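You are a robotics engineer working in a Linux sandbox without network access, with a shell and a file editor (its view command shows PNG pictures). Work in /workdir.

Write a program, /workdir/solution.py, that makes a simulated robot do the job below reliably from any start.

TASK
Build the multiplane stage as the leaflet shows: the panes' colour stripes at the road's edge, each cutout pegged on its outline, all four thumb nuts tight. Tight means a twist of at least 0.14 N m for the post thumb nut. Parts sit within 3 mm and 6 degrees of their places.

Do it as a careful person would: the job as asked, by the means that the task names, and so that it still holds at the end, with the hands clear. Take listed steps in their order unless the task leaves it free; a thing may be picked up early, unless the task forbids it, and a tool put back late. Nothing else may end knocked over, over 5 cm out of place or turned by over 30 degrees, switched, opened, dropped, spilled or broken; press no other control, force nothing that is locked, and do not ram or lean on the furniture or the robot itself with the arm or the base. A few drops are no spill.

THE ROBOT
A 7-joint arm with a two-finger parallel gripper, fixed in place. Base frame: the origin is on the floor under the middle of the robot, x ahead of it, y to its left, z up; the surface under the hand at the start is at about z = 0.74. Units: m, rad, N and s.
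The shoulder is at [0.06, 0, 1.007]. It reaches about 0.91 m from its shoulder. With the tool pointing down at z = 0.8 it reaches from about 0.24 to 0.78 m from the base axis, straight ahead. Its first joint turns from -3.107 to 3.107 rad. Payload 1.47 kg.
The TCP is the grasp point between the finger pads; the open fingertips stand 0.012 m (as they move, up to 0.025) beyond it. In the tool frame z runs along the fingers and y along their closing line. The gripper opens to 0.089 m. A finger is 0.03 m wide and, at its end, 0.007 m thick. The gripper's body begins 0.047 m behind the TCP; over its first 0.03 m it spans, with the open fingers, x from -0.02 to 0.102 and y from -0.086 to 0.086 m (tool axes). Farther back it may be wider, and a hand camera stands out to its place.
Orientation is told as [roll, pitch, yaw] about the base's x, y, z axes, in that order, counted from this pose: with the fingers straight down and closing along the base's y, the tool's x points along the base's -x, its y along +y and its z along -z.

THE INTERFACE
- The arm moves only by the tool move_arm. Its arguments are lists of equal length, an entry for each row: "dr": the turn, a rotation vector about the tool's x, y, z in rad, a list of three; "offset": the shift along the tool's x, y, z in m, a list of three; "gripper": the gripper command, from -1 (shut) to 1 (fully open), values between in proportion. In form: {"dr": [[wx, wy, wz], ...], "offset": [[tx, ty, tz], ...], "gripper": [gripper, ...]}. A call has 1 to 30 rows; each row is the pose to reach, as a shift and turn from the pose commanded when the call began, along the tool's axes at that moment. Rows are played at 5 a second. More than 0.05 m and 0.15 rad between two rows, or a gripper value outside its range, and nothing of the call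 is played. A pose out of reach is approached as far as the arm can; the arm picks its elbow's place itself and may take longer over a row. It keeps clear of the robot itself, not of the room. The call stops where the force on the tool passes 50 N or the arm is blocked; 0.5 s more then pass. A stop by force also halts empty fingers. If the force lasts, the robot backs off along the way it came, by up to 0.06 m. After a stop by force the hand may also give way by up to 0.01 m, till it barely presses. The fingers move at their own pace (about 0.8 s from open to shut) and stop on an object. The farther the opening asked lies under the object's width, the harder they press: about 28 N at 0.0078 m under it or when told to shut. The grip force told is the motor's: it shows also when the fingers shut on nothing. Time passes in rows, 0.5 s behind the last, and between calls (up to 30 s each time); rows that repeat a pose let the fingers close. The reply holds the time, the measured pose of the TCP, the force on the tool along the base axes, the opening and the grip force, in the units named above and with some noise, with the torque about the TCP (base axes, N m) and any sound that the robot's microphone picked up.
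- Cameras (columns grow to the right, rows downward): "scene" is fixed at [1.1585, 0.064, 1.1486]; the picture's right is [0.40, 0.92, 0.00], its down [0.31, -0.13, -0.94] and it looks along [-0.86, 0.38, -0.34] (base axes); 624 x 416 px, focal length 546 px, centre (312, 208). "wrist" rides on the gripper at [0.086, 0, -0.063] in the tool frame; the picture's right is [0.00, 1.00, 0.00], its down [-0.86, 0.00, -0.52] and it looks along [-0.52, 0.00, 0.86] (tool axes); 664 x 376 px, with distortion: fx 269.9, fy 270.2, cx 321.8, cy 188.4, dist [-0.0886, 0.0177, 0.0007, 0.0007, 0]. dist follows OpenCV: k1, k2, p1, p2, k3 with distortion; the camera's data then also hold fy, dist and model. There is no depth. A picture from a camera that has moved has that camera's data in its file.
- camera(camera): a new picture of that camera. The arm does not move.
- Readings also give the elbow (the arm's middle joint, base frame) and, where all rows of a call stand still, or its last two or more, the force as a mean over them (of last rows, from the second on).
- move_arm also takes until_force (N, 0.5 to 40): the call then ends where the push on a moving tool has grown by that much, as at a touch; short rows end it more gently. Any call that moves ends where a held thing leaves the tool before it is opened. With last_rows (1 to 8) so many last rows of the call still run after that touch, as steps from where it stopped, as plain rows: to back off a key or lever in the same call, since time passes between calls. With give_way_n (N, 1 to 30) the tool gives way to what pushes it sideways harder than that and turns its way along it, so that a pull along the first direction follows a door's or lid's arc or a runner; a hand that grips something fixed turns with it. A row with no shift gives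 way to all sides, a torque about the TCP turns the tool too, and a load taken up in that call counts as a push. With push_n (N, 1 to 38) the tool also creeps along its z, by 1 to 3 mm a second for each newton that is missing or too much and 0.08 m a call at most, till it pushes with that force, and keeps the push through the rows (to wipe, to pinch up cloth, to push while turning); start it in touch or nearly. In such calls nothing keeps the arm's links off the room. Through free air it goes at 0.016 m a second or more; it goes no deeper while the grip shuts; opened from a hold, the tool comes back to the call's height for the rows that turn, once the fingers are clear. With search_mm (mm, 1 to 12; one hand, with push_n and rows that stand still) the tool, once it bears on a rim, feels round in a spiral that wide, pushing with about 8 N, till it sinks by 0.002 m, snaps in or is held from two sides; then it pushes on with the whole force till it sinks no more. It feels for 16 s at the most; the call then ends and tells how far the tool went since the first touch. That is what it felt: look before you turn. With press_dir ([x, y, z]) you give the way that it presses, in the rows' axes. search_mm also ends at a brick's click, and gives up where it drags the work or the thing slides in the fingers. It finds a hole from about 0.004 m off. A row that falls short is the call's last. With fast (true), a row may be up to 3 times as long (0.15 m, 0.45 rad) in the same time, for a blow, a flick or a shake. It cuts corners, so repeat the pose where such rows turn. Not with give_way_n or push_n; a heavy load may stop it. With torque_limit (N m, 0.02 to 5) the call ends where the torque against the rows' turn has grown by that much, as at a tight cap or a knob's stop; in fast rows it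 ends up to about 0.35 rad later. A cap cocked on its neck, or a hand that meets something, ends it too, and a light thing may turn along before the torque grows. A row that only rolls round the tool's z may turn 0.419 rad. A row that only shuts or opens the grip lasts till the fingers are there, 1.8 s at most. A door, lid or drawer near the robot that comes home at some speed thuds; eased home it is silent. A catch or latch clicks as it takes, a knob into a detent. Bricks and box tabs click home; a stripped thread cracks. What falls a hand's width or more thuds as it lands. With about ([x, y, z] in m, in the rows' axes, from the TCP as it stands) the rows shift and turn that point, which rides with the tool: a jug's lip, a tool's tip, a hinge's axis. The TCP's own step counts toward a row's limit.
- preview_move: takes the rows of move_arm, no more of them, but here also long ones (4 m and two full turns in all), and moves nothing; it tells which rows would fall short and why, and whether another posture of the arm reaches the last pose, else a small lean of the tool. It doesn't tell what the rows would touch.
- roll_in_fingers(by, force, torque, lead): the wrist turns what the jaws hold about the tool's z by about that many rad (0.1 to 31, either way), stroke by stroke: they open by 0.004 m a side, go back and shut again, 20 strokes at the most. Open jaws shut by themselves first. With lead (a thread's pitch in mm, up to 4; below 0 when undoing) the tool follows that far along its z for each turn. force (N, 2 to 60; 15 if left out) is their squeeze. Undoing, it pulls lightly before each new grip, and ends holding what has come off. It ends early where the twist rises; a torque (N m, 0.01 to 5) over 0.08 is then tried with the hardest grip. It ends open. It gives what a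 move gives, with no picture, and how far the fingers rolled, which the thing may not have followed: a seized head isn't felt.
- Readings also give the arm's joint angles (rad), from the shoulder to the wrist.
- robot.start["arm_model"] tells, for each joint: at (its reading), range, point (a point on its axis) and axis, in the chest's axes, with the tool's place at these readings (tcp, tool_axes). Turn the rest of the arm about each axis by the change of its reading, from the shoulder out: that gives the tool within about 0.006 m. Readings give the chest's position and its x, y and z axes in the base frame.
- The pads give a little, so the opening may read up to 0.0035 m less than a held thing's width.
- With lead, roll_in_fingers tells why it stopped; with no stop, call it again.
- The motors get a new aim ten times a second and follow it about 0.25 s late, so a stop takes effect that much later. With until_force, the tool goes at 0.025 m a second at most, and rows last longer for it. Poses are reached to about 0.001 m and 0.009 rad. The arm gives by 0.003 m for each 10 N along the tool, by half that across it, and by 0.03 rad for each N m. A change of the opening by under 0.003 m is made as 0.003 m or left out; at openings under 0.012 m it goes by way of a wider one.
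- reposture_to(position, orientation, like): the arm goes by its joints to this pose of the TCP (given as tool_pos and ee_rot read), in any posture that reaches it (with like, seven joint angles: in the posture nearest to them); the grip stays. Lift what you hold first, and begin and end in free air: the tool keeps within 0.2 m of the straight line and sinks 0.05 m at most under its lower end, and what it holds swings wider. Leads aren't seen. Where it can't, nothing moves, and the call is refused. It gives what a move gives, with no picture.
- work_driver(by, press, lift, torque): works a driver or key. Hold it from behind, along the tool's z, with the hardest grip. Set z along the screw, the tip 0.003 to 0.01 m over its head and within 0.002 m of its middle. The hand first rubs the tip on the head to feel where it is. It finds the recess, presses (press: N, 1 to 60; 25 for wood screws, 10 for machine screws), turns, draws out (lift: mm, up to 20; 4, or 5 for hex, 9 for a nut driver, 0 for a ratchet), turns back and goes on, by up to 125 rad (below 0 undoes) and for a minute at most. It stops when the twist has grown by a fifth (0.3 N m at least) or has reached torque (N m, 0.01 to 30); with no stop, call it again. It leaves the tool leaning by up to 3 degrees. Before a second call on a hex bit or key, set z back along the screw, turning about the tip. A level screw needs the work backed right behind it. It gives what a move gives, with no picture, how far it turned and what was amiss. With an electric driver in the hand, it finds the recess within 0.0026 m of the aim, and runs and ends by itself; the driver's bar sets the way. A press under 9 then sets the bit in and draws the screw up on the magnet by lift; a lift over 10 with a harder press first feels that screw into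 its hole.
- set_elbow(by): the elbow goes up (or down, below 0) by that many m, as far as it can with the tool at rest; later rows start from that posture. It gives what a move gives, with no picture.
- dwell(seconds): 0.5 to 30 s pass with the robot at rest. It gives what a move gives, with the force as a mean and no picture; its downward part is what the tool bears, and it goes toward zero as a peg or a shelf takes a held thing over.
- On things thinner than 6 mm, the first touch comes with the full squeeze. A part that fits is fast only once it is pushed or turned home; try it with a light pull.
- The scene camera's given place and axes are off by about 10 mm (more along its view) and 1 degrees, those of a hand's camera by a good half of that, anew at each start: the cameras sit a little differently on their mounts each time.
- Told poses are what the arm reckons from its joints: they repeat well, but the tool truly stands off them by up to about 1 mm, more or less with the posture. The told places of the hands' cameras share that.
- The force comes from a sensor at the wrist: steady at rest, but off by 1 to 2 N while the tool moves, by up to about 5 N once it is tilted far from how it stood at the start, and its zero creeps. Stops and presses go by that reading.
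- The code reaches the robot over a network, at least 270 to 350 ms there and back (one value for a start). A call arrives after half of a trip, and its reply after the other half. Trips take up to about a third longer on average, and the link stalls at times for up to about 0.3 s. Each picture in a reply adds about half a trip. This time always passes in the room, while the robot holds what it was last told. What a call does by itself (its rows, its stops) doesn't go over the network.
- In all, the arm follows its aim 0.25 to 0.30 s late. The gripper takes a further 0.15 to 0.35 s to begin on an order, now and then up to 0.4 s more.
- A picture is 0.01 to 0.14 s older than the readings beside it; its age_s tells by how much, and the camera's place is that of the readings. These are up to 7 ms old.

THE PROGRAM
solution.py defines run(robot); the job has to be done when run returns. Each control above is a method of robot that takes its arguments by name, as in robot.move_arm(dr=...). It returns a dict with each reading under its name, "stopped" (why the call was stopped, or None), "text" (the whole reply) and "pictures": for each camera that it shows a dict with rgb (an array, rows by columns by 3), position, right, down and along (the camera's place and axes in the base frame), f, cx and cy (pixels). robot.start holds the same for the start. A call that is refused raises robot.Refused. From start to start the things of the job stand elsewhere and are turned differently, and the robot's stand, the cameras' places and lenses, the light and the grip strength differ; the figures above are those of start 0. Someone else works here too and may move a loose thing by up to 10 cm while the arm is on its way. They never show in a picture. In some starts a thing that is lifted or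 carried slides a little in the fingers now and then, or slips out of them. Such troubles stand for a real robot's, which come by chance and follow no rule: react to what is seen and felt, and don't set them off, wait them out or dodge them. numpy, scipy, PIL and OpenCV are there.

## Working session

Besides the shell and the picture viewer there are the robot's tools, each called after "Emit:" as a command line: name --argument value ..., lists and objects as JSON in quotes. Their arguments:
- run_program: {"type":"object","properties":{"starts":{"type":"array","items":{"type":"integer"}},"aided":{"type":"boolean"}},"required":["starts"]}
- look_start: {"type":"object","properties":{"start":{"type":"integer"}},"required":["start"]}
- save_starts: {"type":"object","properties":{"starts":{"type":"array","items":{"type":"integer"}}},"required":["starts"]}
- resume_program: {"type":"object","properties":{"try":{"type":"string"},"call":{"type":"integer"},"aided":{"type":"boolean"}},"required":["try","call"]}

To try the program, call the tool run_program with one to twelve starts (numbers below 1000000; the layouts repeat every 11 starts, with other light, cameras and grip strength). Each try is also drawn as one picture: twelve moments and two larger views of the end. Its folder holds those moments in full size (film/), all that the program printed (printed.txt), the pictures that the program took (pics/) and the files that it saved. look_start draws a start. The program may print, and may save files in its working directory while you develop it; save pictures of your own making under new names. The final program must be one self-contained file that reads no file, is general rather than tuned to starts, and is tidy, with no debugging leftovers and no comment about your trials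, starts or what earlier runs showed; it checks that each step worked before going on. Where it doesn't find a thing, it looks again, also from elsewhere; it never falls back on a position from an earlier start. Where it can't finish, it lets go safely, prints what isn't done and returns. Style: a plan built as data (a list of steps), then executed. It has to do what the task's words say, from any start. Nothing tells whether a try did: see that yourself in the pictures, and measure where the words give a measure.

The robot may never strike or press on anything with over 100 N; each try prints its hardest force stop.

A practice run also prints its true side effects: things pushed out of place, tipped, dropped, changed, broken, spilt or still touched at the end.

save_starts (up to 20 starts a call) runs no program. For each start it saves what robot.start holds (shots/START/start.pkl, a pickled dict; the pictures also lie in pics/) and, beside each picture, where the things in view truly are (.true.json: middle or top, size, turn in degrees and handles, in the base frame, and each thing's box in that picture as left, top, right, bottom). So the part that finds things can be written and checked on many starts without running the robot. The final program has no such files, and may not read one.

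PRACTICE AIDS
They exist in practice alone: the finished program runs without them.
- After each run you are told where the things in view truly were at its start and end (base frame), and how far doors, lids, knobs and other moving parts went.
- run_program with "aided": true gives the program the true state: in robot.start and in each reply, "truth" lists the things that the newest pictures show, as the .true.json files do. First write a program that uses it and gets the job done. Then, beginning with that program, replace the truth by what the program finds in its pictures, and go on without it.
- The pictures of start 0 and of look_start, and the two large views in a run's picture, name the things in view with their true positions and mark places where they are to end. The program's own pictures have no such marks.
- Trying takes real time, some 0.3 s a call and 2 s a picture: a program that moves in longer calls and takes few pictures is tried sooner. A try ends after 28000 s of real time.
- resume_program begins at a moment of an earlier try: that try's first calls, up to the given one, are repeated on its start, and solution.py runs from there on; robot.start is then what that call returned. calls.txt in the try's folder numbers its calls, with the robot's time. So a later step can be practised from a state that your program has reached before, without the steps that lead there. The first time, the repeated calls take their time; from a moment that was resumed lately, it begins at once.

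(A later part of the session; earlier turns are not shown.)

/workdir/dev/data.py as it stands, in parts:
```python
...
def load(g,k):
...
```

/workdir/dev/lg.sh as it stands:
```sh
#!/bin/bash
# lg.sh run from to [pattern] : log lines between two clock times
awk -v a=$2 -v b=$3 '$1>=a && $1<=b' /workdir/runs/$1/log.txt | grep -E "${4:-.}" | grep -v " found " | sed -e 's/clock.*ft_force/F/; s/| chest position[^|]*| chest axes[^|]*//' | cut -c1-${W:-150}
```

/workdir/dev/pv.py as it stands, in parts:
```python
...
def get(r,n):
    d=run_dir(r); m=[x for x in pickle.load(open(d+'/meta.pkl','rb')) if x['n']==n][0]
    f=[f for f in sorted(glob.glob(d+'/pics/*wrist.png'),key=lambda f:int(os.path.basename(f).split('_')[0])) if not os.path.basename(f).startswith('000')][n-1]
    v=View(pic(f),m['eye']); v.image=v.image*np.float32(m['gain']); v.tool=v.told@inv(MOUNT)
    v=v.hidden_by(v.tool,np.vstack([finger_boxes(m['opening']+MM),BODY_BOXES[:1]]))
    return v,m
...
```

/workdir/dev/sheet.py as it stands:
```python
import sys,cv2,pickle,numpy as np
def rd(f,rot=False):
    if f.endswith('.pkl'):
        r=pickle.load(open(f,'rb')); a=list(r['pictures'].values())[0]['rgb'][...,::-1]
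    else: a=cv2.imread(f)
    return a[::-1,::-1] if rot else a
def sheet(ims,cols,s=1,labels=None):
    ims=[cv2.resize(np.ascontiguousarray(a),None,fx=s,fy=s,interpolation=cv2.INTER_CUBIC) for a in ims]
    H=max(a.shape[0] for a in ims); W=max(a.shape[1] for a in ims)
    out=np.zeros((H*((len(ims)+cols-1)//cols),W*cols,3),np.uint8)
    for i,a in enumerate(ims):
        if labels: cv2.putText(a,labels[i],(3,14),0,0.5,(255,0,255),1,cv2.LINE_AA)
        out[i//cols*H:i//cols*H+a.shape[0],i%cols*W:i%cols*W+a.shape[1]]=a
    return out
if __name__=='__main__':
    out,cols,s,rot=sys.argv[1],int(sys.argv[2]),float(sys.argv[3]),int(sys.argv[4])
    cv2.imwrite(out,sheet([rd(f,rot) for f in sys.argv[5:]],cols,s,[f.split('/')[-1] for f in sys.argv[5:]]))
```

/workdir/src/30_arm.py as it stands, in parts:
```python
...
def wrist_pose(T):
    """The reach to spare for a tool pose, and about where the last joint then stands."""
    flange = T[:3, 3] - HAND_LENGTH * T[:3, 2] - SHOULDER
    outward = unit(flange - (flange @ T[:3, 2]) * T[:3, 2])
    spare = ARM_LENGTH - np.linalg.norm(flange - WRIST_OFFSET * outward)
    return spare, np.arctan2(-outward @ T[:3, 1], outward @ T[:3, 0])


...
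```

```bash
cd /workdir; W=200 dev/lg.sh 013_start49 395 730; echo; W=170 dev/lg.sh 013_start48 700 1015
```

```text
 398 p58 seated? sun 0.693 0.856 [0.8 0.7 -0.3 1.1 -0.5 -0.7]
 398 p58 STEP cloud(-29,31) 0.256
 398 p58 TAKE cloud <83.1 -101.3 4.7 y-102.1 t4.2> g0,0/90 f0 l0 d6
 401 p59 refit cloud 0.914 0.928 [0.0 0.1 0.1 0.6 1.6 -1.6] tilt 4.18
 403 p60 refit cloud 0.787 0.92 [-0.1 0.1 0.0 2.9 1.7 -0.4] tilt 4.02
 410 p60 gripped 0.0268 0.027 [-0.4 1.0 0.1 1.6 2.7 1.8]
 413 p61 hold 0.681 [-0.2 0.2 0.1 -0.0 3.6 -1.2] slid 0.755 [-1.6 0.2 1.6 0.9 -15.9 -7.1]
 413 p61 INSERT cloud(-29,31) 0.227
 419 p62 hold 0.716 [-0.1 0.1 0.1 -0.6 -2.2 -3.1] slid 0.787 [-1.0 0.1 1.2 -1.6 -21.7 -7.8]
 419 p62 stage 0.859 139 [-0.3 0.3 -0.0 0.0 -0.0 0.5]
 419 p62 pane 0.694 [0.1 -0.5 0.0 -0.2 0.1 -1.0]
 423 p62 settled 0.392
 427 p62 lower True 0.303 [0.2 -0.9 0.3] [0.14, 0.04, 0.0]
 427 p62 entered -6.6
 427 p62 home [-0.2 0.1 -0.6 0.8 -0.3 0.4]
 431 p63 seated? cloud 0.857 0.906 [0.4 0.6 0.0 0.1 0.3 -4.5]
 431 p63 STEP medium riser(74,0) 1.6
 431 p63 TAKE medium riser <145.0 -149.9 14.1 y0.1 t0.0> g0,0/0 f0 l0 d9
 436 p64 refit medium riser 0.742 0.873 [-0.0 -0.5 -0.3 -1.3 -0.2 -0.9] tilt 0.0744
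 438 p65 refit medium riser 0.652 0.853 [-0.1 -0.1 -0.7 -9.2 1.0 -0.9] tilt 0.531
 444 p65 gripped 0.018 0.018 [-0.1 0.8 -0.2 -0.8 1.1 0.3]
 447 p66 hold 0.75 [0.4 -0.1 -0.0 -0.2 -2.1 -0.2] slid 0.752 [0.5 -0.1 -0.2 -0.8 -0.3 -0.2]
 447 p66 INSERT medium riser(74,0) 0.0614
 451 p67 hold 0.729 [-0.0 -0.0 -0.1 -0.1 0.7 0.0] slid 0.73 [0.1 -0.0 -0.1 -0.7 1.4 0.0]
 451 p67 stage 0.751 231 [0.1 -0.2 -0.1 0.0 -0.0 -0.7]
 453 p67 settled 0.309
 456 p67 lower False -1.09 [0.2 -0.4 -0.3] [0.05, 0.03, 0.0]
 456 p67 entered -8.09
 459 p67 lower False -1.39 [-0.1 -0.3 -0.4] [0.02, -0.02, 0.0]
 461 p67 lower False 0.118 [-0.2 -0.8 1.2] [0.01, 0.03, -0.01]
 461 p67 home [0.5 -0.7 -1.0 -0.3 0.5 2.5]
 466 p68 seated? medium riser 0.568 0.697 [0.5 0.0 -0.1 0.6 -0.0 -0.1]
 466 p68 STEP medium riser(-74,0) 1.59
 466 p68 TAKE medium riser <269.9 -125.7 13.9 y3.1 t0.0> g0,0/0 f0 l0 d9
 468 p69 refit medium riser 0.776 0.872 [-0.0 -0.1 -0.4 1.9 0.3 0.4] tilt 0.109
 471 p70 refit medium riser 0.649 0.85 [-0.1 -0.2 -0.5 -7.7 -0.7 -0.9] tilt 0.445
 477 p70 gripped 0.018 0.018 [-0.6 -0.1 -0.1 0.4 -0.7 0.5]
 480 p71 hold 0.718 [-0.1 -0.0 -0.3 0.0 -7.5 0.1] slid 0.722 [0.1 -0.1 -0.6 0.1 -4.2 -0.5]
 480 p71 INSERT medium riser(-74,0) 2.93
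 485 p72 hold 0.692 [0.0 -0.1 -0.1 -0.2 1.1 -0.3] slid 0.708 [0.5 -0.1 -0.7 -2.1 7.4 -1.3]
 485 p72 stage 0.863 222 [-0.0 0.0 -0.0 0.0 0.0 0.6]
 485 p72 probe skipped
 485 p73 hold 0.688 [0.1 -0.0 -0.1 -0.3 1.1 -0.3] slid 0.703 [0.5 -0.0 -0.6 -1.9 6.3 -0.9]
 485 p73 stage 0.854 223 [-0.0 0.1 -0.0 0.0 -0.0 -0.0]
 485 p73 probe skipped
 485 p74 hold 0.695 [0.1 -0.0 -0.1 -0.3 1.0 -0.1] slid 0.705 [0.4 -0.0 -0.5 -2.1 5.2 -0.7]
 485 p74 stage 0.851 223 [0.1 -0.0 -0.0 0.0 -0.0 -0.0]
 485 p74 probe skipped
 485 p75 hold 0.697 [0.1 -0.0 -0.1 -0.2 0.7 -0.1] slid 0.706 [0.4 -0.0 -0.4 -1.9 4.3 -0.5]
 485 p75 stage 0.857 222 [-0.0 0.0 -0.0 0.0 -0.0 -0.1]
 485 p75 probe skipped
 485 p76 hold 0.699 [0.1 -0.0 -0.1 -0.2 0.6 -0.1] slid 0.707 [0.3 -0.0 -0.3 -2.0 3.5 -0.5]
 485 p76 stage 0.863 222 [0.0 -0.0 -0.0 0.0 0.0 0.0]
 485 p76 probe skipped
 485 p77 hold 0.709 [0.1 -0.0 -0.1 -0.2 0.8 -0.2] slid 0.71 [0.3 -0.0 -0.3 -2.1 2.9 -0.4]
 485 p77 stage 0.867 222 [-0.0 0.0 -0.0 0.0 -0.0 -0.2]
 485 p77 probe skipped
 485 p78 hold 0.704 [0.0 0.0 -0.1 -0.2 0.6 -0.0] slid 0.705 [0.2 -0.0 -0.2 -2.0 2.2 -0.2]
 485 p78 stage 0.859 222 [-0.0 -0.0 -0.0 0.0 0.0 -0.0]
 485 p78 probe skipped
 485 p79 hold 0.705 [0.0 -0.0 -0.0 -0.3 0.4 0.0] slid 0.705 [0.1 -0.0 -0.2 -2.3 1.6 -0.0]
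 485 p79 stage 0.861 222 [0.0 0.0 -0.0 0.0 0.0 0.2]
 485 p79 probe skipped
 485 p79 TROUBLE the medium riser would not go into its seat
 492 p79 PUT DOWN <198.4 -53.5 14.5 y-90.0 t0.0>
 501 p79 lower False -0.556 [0.6 -0.2 -0.5] [0.02, 0.08, 0.0]
 504 p79 lower True 3.94 [0.4 -0.4 0.4] [0.07, 0.08, 0.0]
 505 p79 lower True 3.94 [0.1 -0.5 0.4] [0.03, 0.09, 0.01]
 505 p79 put down at -1.12
 533 p86 relocate [np.float64(0.81), np.float64(0.81), np.float64(0.21), np.float64(0.17)] [-0.3 -0.1 -0.1 -0.0 -0.1 -0.0]
 533 p86 missing []
 545 p88 seated? medium riser 0.269 0.427 [-0.4 -0.4 -0.1 -0.4 0.1 -0.4]
 545 p88 STEP medium riser(-74,0) 1.58
 545 p88 TAKE medium riser <199.8 -53.2 13.2 y90.0 t0.0> g0,0/0 f1 l0 d9
 552 p89 refit first 0.518
 552 p89 refit medium riser 0.58 0.878 [-1.9 0.0 -4.5 161.0 61.7 -4.0] tilt 9.88
 554 p90 refit first 0.527
 554 p90 refit medium riser 0.567 0.811 [0.9 0.1 3.5 -277.8 -44.6 12.8] tilt 6.78
 561 p90 gripped 0.018 0.018 [0.4 0.0 -0.8 -5.2 -3.5 2.9]
 565 p91 hold 0.577 [-0.3 0.0 -0.5 -0.0 2.2 -0.8] slid 0.681 [0.6 -0.1 -1.8 0.4 17.8 -1.9]
 565 p91 TROUBLE the medium riser can't be seated as it is held
 565 p91 PUT DOWN <198.5 -56.5 14.5 y135.0 t0.0>
 573 p91 lower False -0.0236 [0.1 -0.4 -0.1] [0.05, 0.02, -0.01]
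 575 p91 lower True 4.48 [0.1 -0.2 0.6] [-0.05, 0.05, -0.01]
 577 p91 lower True 4.38 [0.2 -0.4 0.8] [-0.03, 0.06, 0.0]
 577 p91 put down at -0.58
 601 p95 straightened [1.33, 0.34, -0.89, 1.796, 0.67, 1.056, -1.398] [0.374, 0.208, 0.192, 1.766, 0.304, 1.004, -1.155] None
 609 p98 relocate [np.float64(0.81), np.float64(0.81), np.float64(0.17), np.float64(0.18)] [0.2 0.0 -0.0 -0.4 0.3 -0.5]
 609 p98 missing []
 622 p100 seated? medium riser 0.262 0.406 [-0.5 -0.6 -0.1 -0.5 0.0 1.8]
 622 p100 STEP medium riser(-74,0) 1.54
 622 p100 TAKE medium riser <198.4 -56.2 13.6 y134.9 t0.0> g0,0/0 f1 l0 d9
 627 p101 refit medium riser 0.592 0.817 [0.0 -0.2 -0.3 -3.6 3.8 0.0] tilt 0.299
 629 p102 refit first 0.524
 629 p102 refit medium riser 0.528 0.785 [-0.5 -0.1 -0.7 -25.2 -3.0 -0.5] tilt 1.45
 637 p102 gripped 0.018 0.018 [0.6 -0.8 0.7 2.1 -3.1 -0.9]
 641 p103 hold 0.729 [-0.5 -0.0 -0.7 -0.3 -7.0 0.6] slid 0.734 [-0.4 -0.0 -1.0 -1.8 -3.5 0.8]
 641 p103 INSERT medium riser(-74,0) 0.0396
 645 p104 hold 0.691 [-0.1 -0.0 -0.2 -0.2 4.1 0.3] slid 0.705 [0.2 -0.1 -0.6 -2.0 8.8 -0.1]
 645 p104 stage 0.86 225 [-0.1 0.2 -0.0 0.0 -0.0 0.5]
 647 p104 settled 0.383
 650 p104 lower True 4.3 [0.1 -0.6 -0.4] [0.02, 0.03, -0.02]
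 651 p104 lower False 0.802 [0.1 -0.9 -0.4] [0.03, 0.0, -0.01]
 651 p104 entered -6.2
 655 p104 lower False 0.804 [-0.1 -1.0 -0.1] [0.05, 0.0, -0.02]
 657 p104 lower True 2.91 [-0.2 -0.8 0.8] [0.04, -0.01, -0.02]
 658 p104 lower True 2.91 [-0.1 -0.8 0.5] [0.1, -0.02, -0.01]
 658 p104 home [-0.1 0.2 -0.4 -2.5 2.5 -0.3]
 663 p105 seated? medium riser 0.523 0.672 [0.7 0.3 -0.1 1.7 0.0 -2.4]
 663 p105 STEP green pane(0,0) 4.2
 663 p105 TAKE green pane <-351.3 -175.7 -2.1 y-166.3 t7.2> g97,0/0 f1 l0 d12
 667 p106 refit green pane 0.691 0.846 [0.2 0.7 0.5 -3.7 -2.7 -0.6] tilt 7.35
 671 p106 off aim [0.3 2.1 24.9 -0.3 5.2 -0.2] pening: 0.0228 | grasp_force: 0.0 | joint angles: [2.731, -0.108, -0.651, 2.546, -0.251, 0.763, 0.468] | elbow: [0.0631, 0.033, 1.303] | out of reach, ap
 671 p106 TROUBLE the arm fell short
 680 p106 straightened [2.964, -0.461, -1.833, 1.936, -0.386, 0.798, -0.307] [0.838, 0.124, 0.155, 1.895, 0.22, 0.841, -0.703] None
 701 p113 relocate [np.float64(0.8), np.float64(0.8), np.float64(0.26), np.float64(0.29)] [-0.1 -0.3 0.1 -0.0 0.1 -0.4]
 701 p113 missing []
 715 p115 seated? green pane 0.0736 0.205 [0.2 0.7 -0.1 -1.6 0.0 1.1]
 715 p115 STEP green pane(0,0) 4.2
 715 p115 TAKE green pane <-350.9 -175.6 -2.0 y-166.3 t7.2> g97,0/0 f1 l0 d12
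 721 p116 refit green pane 0.657 0.827 [0.3 0.6 0.4 -2.2 0.1 0.1] tilt 7.18
 725 p116 off aim [1.1 0.4 12.3 0.3 2.3 1.0] opening: 0.024 | grasp_force: 0.0 | joint angles: [2.866, -0.087, -0.787, 2.564, -0.262, 0.719, 0.476] | elbow: [0.0589, 0.0388, 1.3021] | out of reach, ap
 725 p116 TROUBLE the arm fell short

 727 p111 straightened [-0.119, 0.3, -0.766, 1.82, 0.586, 0.942, -1.154] [-1.042, 0.201, 0.258, 1.791, 0.248, 0.925, -0.925] None
 731 p113 relocate [np.float64(0.79), np.float64(0.79), np.float64(0.28), np.float64(0.25)] [0.2 -0.4 0.1 0.0 0.1 -1.0]
 731 p113 missing []
 745 p115 seated? cloud 0.269 0.546 [-0.8 0.3 -0.1 0.1 0.1 6.3]
 745 p115 STEP cloud(-29,31) 0.743
 745 p115 TAKE cloud <212.5 -47.1 -2.3 y9.7 t0.0> g0,0/90 f1 l0 d6
 752 p116 refit cloud 0.888 0.943 [-0.1 -0.1 0.2 4.3 1.5 -3.0] tilt 0.261
 754 p117 refit cloud 0.819 0.923 [0.1 -0.0 -0.1 0.4 1.0 -0.8] tilt 0.0625
 760 p117 gripped 0.0268 0.027 [-0.1 -0.7 -0.2 -3.7 4.2 0.5]
 764 p118 hold 0.73 [-0.2 -0.2 0.3 -0.4 3.4 -1.3] slid 0.779 [-0.9 -0.1 1.0 -2.5 -6.1 -3.7]
 764 p118 INSERT cloud(-29,31) 0.161
 769 p119 hold 0.669 [-0.1 0.0 0.1 -0.9 0.5 -0.6] slid 0.697 [-0.7 0.1 0.7 -4.9 -9.8 0.8]
 769 p119 stage 0.807 228 [-0.3 0.1 0.0 -0.0 -0.0 -0.3]
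 769 p119 pane 0.741 [-0.3 0.1 0.0 -0.1 0.1 -0.9]
 771 p119 settled 0.507
 774 p119 lower False 0.957 [-0.4 -0.2 0.5] [0.03, -0.09, 0.0]
 774 p119 entered -6.04
 775 p119 lower True 3.41 [-0.4 -0.2 0.2] [0.04, -0.08, -0.01]
 775 p119 home [0.3 0.5 -0.0 -0.5 2.1 -0.8]
 780 p120 seated? cloud 0.839 0.873 [-0.5 0.4 0.1 -0.0 -0.3 4.1]
 780 p120 STEP medium riser(74,0) 1.51
 780 p120 TAKE medium riser <141.2 -210.8 13.4 y162.4 t0.0> g0,0/0 f1 l0 d9
 785 p121 refit medium riser 0.734 0.857 [0.5 0.0 -0.5 0.9 1.2 0.5] tilt 0.0853
 787 p122 refit medium riser 0.636 0.846 [-0.3 -0.1 -0.3 2.8 6.3 -0.2] tilt 0.394
 793 p122 gripped 0.018 0.018 [-0.7 -0.0 -0.7 -4.3 -3.8 -3.3]
 796 p123 hold 0.68 [0.1 0.1 -0.4 -0.2 0.8 2.8] slid 0.719 [0.5 0.1 -0.9 0.2 6.9 3.2]
 796 p123 TROUBLE the medium riser can't be seated as it is held
 796 p123 PUT DOWN <225.6 6.9 13.2 y180.0 t0.0>
 804 p123 lower False -1.42 [-0.3 -0.3 -0.7] [0.05, -0.06, 0.0]
 807 p123 lower True 4.98 [-0.2 -0.1 0.2] [0.05, 0.02, -0.02]
 808 p123 lower True 4.98 [0.0 -0.1 0.0] [0.05, 0.01, -0.02]
 808 p123 put down at -0.145
 833 p130 relocate [np.float64(0.76), np.float64(0.76), np.float64(0.27), np.float64(0.12)] [0.2 0.0 0.0 -0.0 -0.0 0.3]
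 833 p130 missing []
 845 p130 straightened [0.677, 0.216, -0.749, 2.075, -0.026, 0.588, 0.51] [0.161, 0.126, -0.206, 2.028, -0.215, 0.689, 0.627] None
 850 p132 seated? medium riser 0.156 0.32 [0.8 -0.4 -0.0 -0.3 -0.0 6.1]
 850 p132 STEP medium riser(74,0) 1.53
 850 p132 TAKE medium riser <225.3 7.5 13.2 y-0.0 t0.0> g0,0/0 f0 l0 d9
 854 p133 refit medium riser 0.712 0.847 [-0.1 0.1 -0.4 0.9 6.2 -1.1] tilt 0.358
 856 p134 refit medium riser 0.584 0.816 [-0.3 -0.1 -0.2 0.4 10.1 -1.1] tilt 0.577
 862 p134 gripped 0.018 0.018 [0.3 -0.1 -2.3 -3.1 2.3 1.8]
 865 p135 hold 0.611 [0.2 0.0 0.4 0.2 1.1 -1.4] slid 0.625 [-0.0 0.0 0.6 0.9 -1.1 -1.5]
 865 p135 TROUBLE the medium riser can't be seated as it is held
 865 p135 PUT DOWN <225.5 6.5 13.2 y0.0 t0.0>
 872 p135 lower False -0.0784 [-0.2 -0.1 -0.7] [0.03, -0.05, -0.01]
 875 p135 lower True 5.72 [-0.3 -0.3 -0.5] [0.06, -0.07, -0.01]
 876 p135 lower True 5.72 [-0.4 -0.2 0.1] [0.05, -0.1, -0.01]
 876 p135 put down at 0.677
 900 p139 straightened [0.333, -0.271, -0.721, 2.356, -0.068, 0.672, -0.351] [-0.293, -0.239, -0.117, 2.302, 0.164, 0.761, -0.515] None
 908 p142 relocate [np.float64(0.77), np.float64(0.77), np.float64(0.27), np.float64(0.21)] [-0.0 -0.0 -0.0 0.0 0.0 0.0]
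 908 p142 missing []
 919 p144 seated? medium riser 0.171 0.32 [0.7 0.0 -0.0 0.1 -0.0 4.6]
 919 p144 STEP medium riser(74,0) 1.53
 919 p144 TAKE medium riser <225.1 6.5 13.4 y0.0 t0.0> g0,0/0 f0 l0 d9
 923 p145 refit medium riser 0.714 0.842 [-0.2 0.2 -0.5 1.2 3.3 -1.9] tilt 0.201
 926 p146 refit medium riser 0.602 0.83 [-0.3 -0.2 -0.3 2.4 9.3 -0.2] tilt 0.549
 932 p146 gripped 0.018 0.018 [0.2 -0.5 -0.3 0.9 1.4 1.9]
 935 p147 hold 0.589 [-0.3 0.2 -0.6 -0.1 -4.2 -0.2] slid 0.619 [0.2 0.1 -1.3 -0.7 3.2 -1.9]
 935 p147 TROUBLE the medium riser can't be seated as it is held
 935 p147 PUT DOWN <225.5 6.5 13.2 y0.0 t0.0>
 943 p147 lower False 0.146 [-0.3 -0.1 -0.5] [0.03, -0.07, -0.02]
 946 p147 lower True 5.35 [-0.2 -0.1 -0.3] [0.04, -0.05, -0.02]
 947 p147 lower True 5.25 [-0.5 -0.3 0.1] [0.03, -0.02, 0.0]
 947 p147 put down at 0.383
 971 p151 straightened [0.485, -0.312, -0.864, 2.351, -0.169, 0.681, -0.278] [-0.302, -0.234, -0.108, 2.293, 0.157, 0.768, -0.508] None
 978 p154 relocate [np.float64(0.76), np.float64(0.76), np.float64(0.13), np.float64(0.2)] [0.0 0.0 -0.1 -0.1 -0.0 0.5]
 978 p154 missing []
 990 p156 seated? medium riser 0.168 0.319 [0.7 -0.5 -0.0 -0.4 -0.0 4.9]
 990 p156 STEP medium riser(74,0) 1.53
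 990 p156 TAKE medium riser <226.4 7.0 13.5 y0.1 t0.0> g0,0/0 f0 l0 d9
 995 p157 refit medium riser 0.721 0.846 [0.1 0.1 -0.5 1.4 2.2 -2.2] tilt 0.149
 997 p158 refit medium riser 0.563 0.816 [-0.3 -0.0 -0.4 2.4 7.2 -0.4] tilt 0.433
1004 p158 gripped 0.018 0.018 [-0.1 1.5 -0.2 -0.1 -0.6 1.8]
1008 p159 hold 0.622 [-0.0 0.2 -0.3 0.2 -3.4 -2.7] slid 0.631 [-0.1 0.2 -0.2 2.8 -4.0 -3.1]
1008 p159 INSERT medium riser(74,0) 3.01
1011 p160 hold 0.659 [0.1 -0.0 -0.1 0.3 -0.0 -0.2] slid 0.664 [0.2 -0.0 -0.2 4.0 1.5 -0.2]
1011 p160 stage 0.77 230 [0.1 0.1 -0.0 -0.0 -0.0 -0.6]
1011 p160 probe skipped
1011 p161 hold 0.661 [0.0 -0.0 -0.0 0.3 0.3 -0.0] slid 0.663 [-0.0 0.0 0.0 3.0 -0.4 0.1]
1011 p161 stage 0.744 231 [-0.1 -0.0 -0.0 -0.0 -0.0 0.0]
1011 p161 probe skipped
1011 p162 hold 0.656 [0.0 -0.0 -0.0 0.3 0.3 0.1] slid 0.663 [-0.1 0.0 0.1 2.9 -0.4 0.2]
1011 p162 stage 0.741 231 [-0.0 0.0 -0.0 -0.0 -0.0 -0.1]
1011 p162 probe skipped
1011 p163 hold 0.654 [0.0 -0.0 -0.0 0.3 0.2 0.1] slid 0.658 [-0.1 0.0 0.2 2.9 -1.3 0.1]
1011 p163 stage 0.748 232 [-0.0 0.0 -0.0 -0.0 -0.0 0.1]
1011 p163 probe skipped
1011 p164 hold 0.658 [0.0 0.0 -0.0 0.3 0.2 0.1] slid 0.664 [-0.1 0.0 0.1 3.0 -1.0 0.1]
1011 p164 stage 0.745 232 [0.0 0.0 -0.0 -0.0 -0.0 -0.0]
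1011 p164 probe skipped
1011 p165 hold 0.653 [0.0 -0.0 -0.0 0.3 -0.2 0.0] slid 0.655 [-0.2 0.0 0.2 2.5 -1.9 -0.0]
1011 p165 stage 0.74 232 [0.0 -0.0 -0.0 -0.0 -0.0 0.0]
1011 p165 probe skipped
1011 p166 hold 0.657 [-0.0 0.0 -0.0 0.3 0.2 0.0] slid 0.658 [-0.2 0.0 0.2 2.1 -1.5 0.0]
1011 p166 stage 0.737 232 [-0.0 0.0 -0.0 -0.0 -0.0 0.1]
1011 p166 probe skipped
1011 p167 hold 0.656 [0.0 0.0 0.0 0.3 -0.2 -0.1] slid 0.659 [-0.0 0.0 0.0 3.1 -0.0 -0.0]
1011 p167 stage 0.744 232 [-0.0 0.0 -0.0 -0.0 -0.0 -0.1]
1011 p167 probe skipped
1011 p167 TROUBLE the medium riser would not go into its seat
```

```bash
cd /workdir; for a in "44 855 915" "44 1005 1070" "46 1725 1800" "48 105 165" "48 170 230"; do set -- $a; echo "== $a"; awk -v a=$2 -v b=$3 '$1>=a && $1<=b' runs/013_start$1/log.txt | grep -E "TAKE|gripped|hold|TROUBLE|missing|INSERT|PUT|off aim" | cut -c1-170; done; grep -n "left the tool" runs/013_start4*/calls.txt | head; sed -n 1,5p runs/013_start44/calls.txt; cat runs/013_start44/printed.txt | tail -20
```

```text
== 44 855 915
 856 p122 TAKE purple pane <-255.2 14.7 0.7 y0.1 t0.0> g-97,0/0 f0 l0 d12
 867 p124 gripped 0.0121 0.012 [1.2 0.1 0.1 -1.4 3.0 -0.1]
 871 p125 hold 0.775 [-0.5 0.2 -0.6 -4.1 -0.4 -2.0] slid 0.787 [-0.7 0.3 -0.4 -6.2 0.8 -2.5]
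 871 p125 INSERT purple pane(0,0) 0.0264
 873 p125 TROUBLE stopped in row 6: the held thing left the tool; the commanded pose is now the measured one
 895 p132 missing []
 914 p134 TAKE purple pane <-174.0 10.9 39.5 y-0.4 t27.0> g97,0/0 f0 l0 d12
== 44 1005 1070
1009 p149 TAKE thumb nut <-230.5 -80.5 2.2 y0.3 t0.0> g0,0/0 f0 l0 d10
1023 p151 gripped 0.0203 0.0203 [-0.1 0.2 -0.3 1.9 0.4 0.9]
1026 p151 TROUBLE stopped in row 5: the held thing left the tool; the commanded pose is now the measured one
1049 p158 missing []
1049 p158 TAKE thumb nut <164.9 -171.2 2.6 y-0.5 t0.0> g0,0/135 f1 l0 d10
== 46 1725 1800
1726 p255 TAKE thumb nut <-62.9 -170.0 2.9 y-0.9 t0.0> g0,0/135 f1 l0 d10
1739 p257 gripped 0.0209 0.0203 [0.3 0.1 -0.2 0.1 2.5 0.5]
1742 p257 TROUBLE stopped in row 4: the held thing left the tool; the commanded pose is now the measured one
1763 p264 missing []
1763 p264 TAKE thumb nut <-63.5 -170.8 2.6 y-0.9 t0.0> g0,0/119 f1 l0 d10
1791 p266 gripped 0.0192 0.0203 [0.1 -0.4 -0.1 0.7 -0.0 -4.3]
1794 p267 hold 0.812 [-0.2 0.0 -0.3 -0.4 -2.1 -0.0] slid 0.823 [-0.7 0.0 0.2 -2.8 -16.4 -0.1]
1794 p267 INSERT thumb nut(-74,-48) 0.0202
1798 p268 hold 0.699 [-0.0 -0.0 0.0 -0.1 -0.0 0.0] slid 0.713 [-1.5 0.1 1.4 2.2 -14.0 -0.1]
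== 48 105 165
 116 p20 gripped 0.0196 0.0203 [-0.9 1.4 -1.7 -7.4 1.9 3.0]
 121 p21 hold 0.679 [0.1 0.0 0.2 0.3 0.5 0.0] slid 0.687 [-1.4 0.0 1.5 -1.4 -16.0 -0.2]
 121 p21 PUT DOWN <126.5 -125.5 2.4 y-75.0 t0.0>
 123 p21 off aim [-0.2 0.2 -0.8 1.7 -1.3 -614.0] .04, -0.01, 0.0] | opening: 0.0 | grasp_force: 19.9 | joint angles: [-0.248, 0.464, 0.314, 1.637, -0.155, 1.066, -0.592] 
 123 p21 TROUBLE stopped in row 6: the held thing left the tool; the commanded pose is now the measured one
 144 p28 missing []
 159 p30 TAKE cloud <48.7 -100.4 2.3 y62.4 t18.9> g0,0/90 f1 l0 d4 gap7
== 48 170 230
 180 p32 gripped 0.0268 0.027 [-0.4 -0.9 -0.7 0.1 2.0 0.4]
 184 p33 hold 0.568 [-0.1 -0.0 0.2 -0.3 3.1 -0.8] slid 0.66 [-1.6 0.1 1.7 -0.7 -19.7 1.4]
 184 p33 PUT DOWN <351.5 -86.5 1.5 y-90.0 t18.9>
 186 p33 off aim [3.9 0.1 0.9 -5.0 -0.6 -549.6] que: [0.1, -0.12, 0.0] | opening: 0.0 | grasp_force: 20.1 | joint angles: [0.052, 0.469, -0.216, 1.559, -0.122, 1.388, 0.9
 186 p33 TROUBLE stopped in row 5: the held thing left the tool; the commanded pose is now the measured one
 211 p40 missing []
 224 p42 TAKE thumb nut <-117.0 -38.4 2.7 y-14.1 t0.0> g0,0/90 f0 l0 d10
1 0.2 s camera
2 2.7 s move_arm
3 6.0 s move_arm
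4 6.3 s camera
5 10.3 s move_arm
Stopped, because there's no way to grip the thumb nut. Not done: thumb nut.
t 1892 cpu 230 troubles ["the medium riser can't be seated as it is held", "the medium riser can't be seated as it is held", 'stopped in row 6: the held thing left the tool; the commande', 'stopped in row 5: the held thing left the tool; the commande', "there's no way to grip the thumb nut", "there's no way to grip the thumb nut", "there's no way to grip the thumb nut", "there's no way to grip the thumb nut", "the thumb nut isn't where it was", "there's no way to grip the thumb nut", "there's no way to grip the thumb nut"]
```

```bash
cd /workdir; cat dev/pv.py; ls dev runs; python - <<'E'
import json,glob
f=sorted(glob.glob('shots/*/pics/*wrist*.true.json'))[:1] or sorted(glob.glob('shots/*/*.true.json'))[:1]
print(f); print(open(f[0]).read()[:1500])
E
```

```text
"""pv.py run pics... : sheet of the program's pictures with the world overlaid (held part in magenta)."""
from common import *
g=src(); globals().update(g)
def run_dir(r): return sorted(glob.glob(f'/workdir/runs/*_start{r}' if '_' not in r else f'/workdir/runs/{r}'))[-1]
def get(r,n):
    d=run_dir(r); m=[x for x in pickle.load(open(d+'/meta.pkl','rb')) if x['n']==n][0]
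    f=[f for f in sorted(glob.glob(d+'/pics/*wrist.png'),key=lambda f:int(os.path.basename(f).split('_')[0])) if not os.path.basename(f).startswith('000')][n-1]
    v=View(pic(f),m['eye']); v.image=v.image*np.float32(m['gain']); v.tool=v.told@inv(MOUNT)
    v=v.hidden_by(v.tool,np.vstack([finger_boxes(m['opening']+MM),BODY_BOXES[:1]]))
    return v,m
if __name__=='__main__':
    ims=[]; a=sys.argv[1:]; mode='full'
    for x in a:
        if x in('full','tcp','raw'): mode=x; continue
        r,n=x.split(':'); v,m=get(r,int(n))
        items=[(SHAPES[m['held']].edges,v.tool@m['hold'])] if m['held'] else [(SHAPES[n_].edges,T) for n_,T,s in m['parts']]
        if mode=='raw': im=np.clip(v.image,0,255).astype(np.uint8)[...,::-1].copy()
        elif mode=='full': im=overlay(v,items,1)
        else:
            im=overlay(v,items,3); c=(v.project(apply(v.tool,[(0,0,.028)]))[0]*3).astype(int); im=cv2.copyMakeBorder(im,300,300,300,300,0)[c[1]+100:c[1]+476,c[0]+134:c[0]+466].copy()
        cv2.putText(im,x,(3,14),0,.5,(0,255,255),1); ims.append(im)
    per=1328//ims[0].shape[1]; ims+=[ims[0]*0]*(-len(ims)%min(per,len(ims)))
    cv2.imwrite('/workdir/tmp/a.png',np.vstack([np.hstack(ims[i:i+per]) for i in range(0,len(ims),per)]))
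dev:
ba.py
build.py
cal0.py
cal1.py
cal2.py
cal3.py
cam.py
common.py
data.py
devlog.py
ed.py
exlib.py
lg.sh
pv.py
sheet.py
shp.py
t_base.py
t_mos.py
t_nut.py
t_pal.py
t_plan.py
t_show.py
t_sun.py
t_sur.py
up.py
x1.py
x2.py
x3.py
x4.py

runs:
002_start0
003_start0
004_start4
005_start4
006_start4
007_start4
008_start11
008_start12
008_start13
008_start14
008_start15
008_start16
008_start17
008_start18
008_start19
008_start20
008_start21
009_start22
009_start23
009_start24
009_start25
009_start26
009_start27
009_start28
009_start29
009_start30
009_start31
009_start32
010_start33
010_start37
011_start33
012_start33
013_start44
013_start46
013_start48
013_start49
['shots/0/pics/000_wrist.true.json']
{"time_s": 0.0, "things": [{"name": "tall riser", "centre": [0.503, 0.392, 0.764], "size": [0.018, 0.118, 0.03], "yaw": 9.0, "tilt": 0, "foot_top_z": [0.749, 0.779], "box": [249, 326, 307, 349]}, {"name": "tall riser", "centre": [0.605, 0.37, 0.764], "size": [0.018, 0.118, 0.03], "yaw": 0.0, "tilt": 0, "foot_top_z": [0.749, 0.779], "box": [247, 352, 299, 370]}, {"name": "pane with blue grips", "centre": [0.555, 0.535, 0.765], "size": [0.208, 0.12, 0.016], "yaw": 0.0, "tilt": 0, "foot_top_z": [0.757, 0.773], "box": [316, 320, 374, 375]}, {"name": "cloud cutout", "centre": [0.357, 0.393, 0.758], "size": [0.048, 0.027, 0.014], "yaw": 93.0, "tilt": 0, "foot_top_z": [0.751, 0.765], "box": [258, 286, 284, 299]}, {"name": "sun cutout", "centre": [0.205, 0.323, 0.758], "size": [0.032, 0.032, 0.014], "yaw": 0.0, "tilt": 0, "foot_top_z": [0.751, 0.765], "box": [205, 219, 228, 238]}, {"name": "medium riser", "centre": [0.419, 0.34, 0.761], "size": [0.018, 0.118, 0.024], "yaw": 175.0, "tilt": 0, "foot_top_z": [0.749, 0.773], "box": [239, 304, 279, 323]}, {"name": "medium riser", "centre": [0.565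, 0.37, 0.761], "size": [0.018, 0.118, 0.024], "yaw": 0.0, "tilt": 0, "foot_top_z": [0.749, 0.773], "box": [244, 343, 298, 359]}, {"name": "pane with green grips", "centre": [0.049, 0.344, 0.765], "size": [0.208, 0.12, 0.016], "yaw": 170.0, "tilt": 0, "foot_top_z": [0.757, 0.773], "box": [149, 32, 261, 206]}, {"name": "house cutout", "centre": [0.29, 0.323, 0.758], "size": [0.036, 0.046, 0.014], "
```

```bash
cd /workdir; cat dev/common.py | head -40; cd dev; python - <<'E'
from pv import *
s=pickle.load(open('/workdir/shots/0/start.pkl','rb'))
for j in s['arm_model']['joints'] if isinstance(s['arm_model'],dict) and 'joints' in s['arm_model'] else [s['arm_model']]: print(j)
v,m=get('013_start49',106); print(v.tool.round(3), wrist_pose(v.tool)); print(m['stage'].round(3))
T=[T for n,T,s in m['parts'] if n=='green pane'][0]; print(T.round(3))
E
grep "off aim" /workdir/runs/013_start49/log.txt | cut -c1-330 | head -4
```

```text
import sys,pickle,glob,json,os
import numpy as np,cv2
np.set_printoptions(precision=4,suppress=True,linewidth=160)
def src(*names):
    g={}
    for f in sorted(glob.glob('/workdir/src/*.py')):
        if not names or os.path.basename(f)[:2] in names: exec(compile(open(f).read(),f,'exec'),g)
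    g.pop('__builtins__'); 
    import builtins; g['__builtins__']=builtins
    return g
def pic(f):
    if f.endswith('.pkl'):
        r=pickle.load(open(f,'rb')); return r['pictures'].get('wrist') or r['pictures']['scene']
    p=json.load(open(f[:-4]+'.json')); p['rgb']=cv2.imread(f)[...,::-1].copy(); return p
def overlay(view,items,s=2,crop=None):
    im=cv2.resize(np.clip(view.image,0,255).astype(np.uint8)[...,::-1],None,fx=s,fy=s,interpolation=cv2.INTER_CUBIC); allp=[]
    for e,T in items:
        i,p,o=e.seen(T,view); allp.append(p)
        for u,v in (p+0.5)*s-0.5: cv2.circle(im,(int(u*16),int(v*16)),12,(255,0,255),-1,cv2.LINE_AA,4)
    if crop:
        p=np.vstack(allp); c=((p.min(0)+p.max(0))/2*s).astype(int) if len(p) else np.array([332*s,188*s],int)
        w,h=crop; im=cv2.copyMakeBorder(im,h,h,w,w,0); im=im[c[1]+h//2:c[1]+h//2+h,c[0]+w//2:c[0]+w//2+w]
    return im
def rect(view,T,w,h,res):
    u,v=np.meshgrid((np.arange(int(round(w/res)))+.5)*res-w/2,h/2-(np.arange(int(round(h/res)))+.5)*res)
    P=np.stack([u,v,0*u],-1)*1e-3@T[:3,:3].T+T[:3,3]; uv=view.project(P)
    return view.sample(uv,how=cv2.INTER_CUBIC),view.shows(P,uv)
def ruler(im,w,h,res,step=10,lines=False):
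    im=np.ascontiguousarray(np.clip(im,0,255).astype(np.uint8)[...,::-1])
    for k in range(-50,51):
        x=int(round((k*step+w/2)/res-.5)); y=int(round((h/2-k*step)/res-.5))
        if 0<=x<im.shape[1]: cv2.line(im,(x,0),(x,8),(255,0,255),1); cv2.putText(im,str(k*step),(x-8,20),0,0.35,(255,0,255),1)
        if 0<=y<im.shape[0]: cv2.line(im,(0,y),(8,y),(255,0,255),1); cv2.putText(im,str(k*step),(10,y+4),0,0.35,(255,0,255),1)
    return im
from sheet import sheet
{'at': [1.61932, 0.07121, 0.00716, 1.81636, -0.0007, 1.25384, -1.51512], 'range': [[-3.05433, 3.05433], [-2.02458, 2.05949], [-3.05433, 3.05433], [-0.05236, 3.15905], [-3.05433, 3.05433], [-1.65806, 3.10669], [-3.05433, 3.05433]], 'point': [[0.06, 0.0, 0.0], [0.06, 0.0, 0.0], [0.059, 0.0208, 0.2923], [0.0561, 0.0731, 0.2885], [0.0366, 0.4221, 0.2555], [0.0366, 0.4221, 0.2555], [0.0324, 0.4981, 0.1585]], 'axis': [[0.0, 0.0, 1.0], [-0.9988, -0.0485, 0.0], [-0.0034, 0.071, 0.9975], [-0.9985, -0.0557, 0.0005], [-0.0531, 0.9488, -0.3114], [-0.9984, -0.0559, -0.0002], [0.0001, 0.0003, -1.0]], 'slides': [False, False, False, False, False, False, False], 'tcp': [0.0324, 0.4981, 0.0088], 'tool_axes': [[-1.0, -0.0003, -0.0001], [-0.0003, 1.0, 0.0003], [0.0001, 0.0003, -1.0]]}
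[[-0.234  0.964  0.127 -0.103]
 [ 0.972  0.237 -0.003  0.322]
 [-0.033  0.122 -0.992  0.905]
 [ 0.     0.     0.     1.   ]] (np.float64(0.31407641477246573), np.float64(0.25761074012195656))
[[ 1.    -0.    -0.     0.351]
 [ 0.     1.     0.     0.52 ]
 [ 0.    -0.     1.     0.758]
 [ 0.     0.     0.     1.   ]]
[[-0.964  0.235 -0.125 -0.   ]
 [-0.237 -0.972 -0.     0.344]
 [-0.122  0.029  0.992  0.756]
 [ 0.     0.     0.     1.   ]]
 671 p106 off aim [0.3 2.1 24.9 -0.3 5.2 -0.2] pening: 0.0228 | grasp_force: 0.0 | joint angles: [2.731, -0.108, -0.651, 2.546, -0.251, 0.763, 0.468] | elbow: [0.0631, 0.033, 1.303] | out of reach, approached as far as the arm can: row 4 (row 4: the arm would meet the robot's body; short by 0.024 m and 0.0 rad) | joints allow a 
 725 p116 off aim [1.1 0.4 12.3 0.3 2.3 1.0] opening: 0.024 | grasp_force: 0.0 | joint angles: [2.866, -0.087, -0.787, 2.564, -0.262, 0.719, 0.476] | elbow: [0.0589, 0.0388, 1.3021] | out of reach, approached as far as the arm can: row 4 (row 4: the arm would meet the robot's body; short by 0.012 m and 0.0 rad) | joints allow a 
 777 p126 off aim [0.7 0.5 9.8 -2.9 2.4 0.6] 01] | opening: 0.0236 | grasp_force: 0.0 | joint angles: [2.89, -0.086, -0.812, 2.567, -0.264, 0.709, 0.48] | elbow: [0.059, 0.0401, 1.302] | out of reach, approached as far as the arm can: row 4 (row 4: the arm would meet the robot's body; short by 0.01 m and 0.0 rad) | joints allow 
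 832 p136 off aim [0.3 1.5 12.5 -5.1 1.3 -3.9] opening: 0.0236 | grasp_force: 0.1 | joint angles: [2.885, -0.086, -0.806, 2.559, -0.253, 0.723, 0.473] | elbow: [0.0588, 0.0399, 1.302] | out of reach, approached as far as the arm can: row 4 (row 4: the arm would meet the robot's body; short by 0.012 m and 0.0 rad) | joints allow 
```

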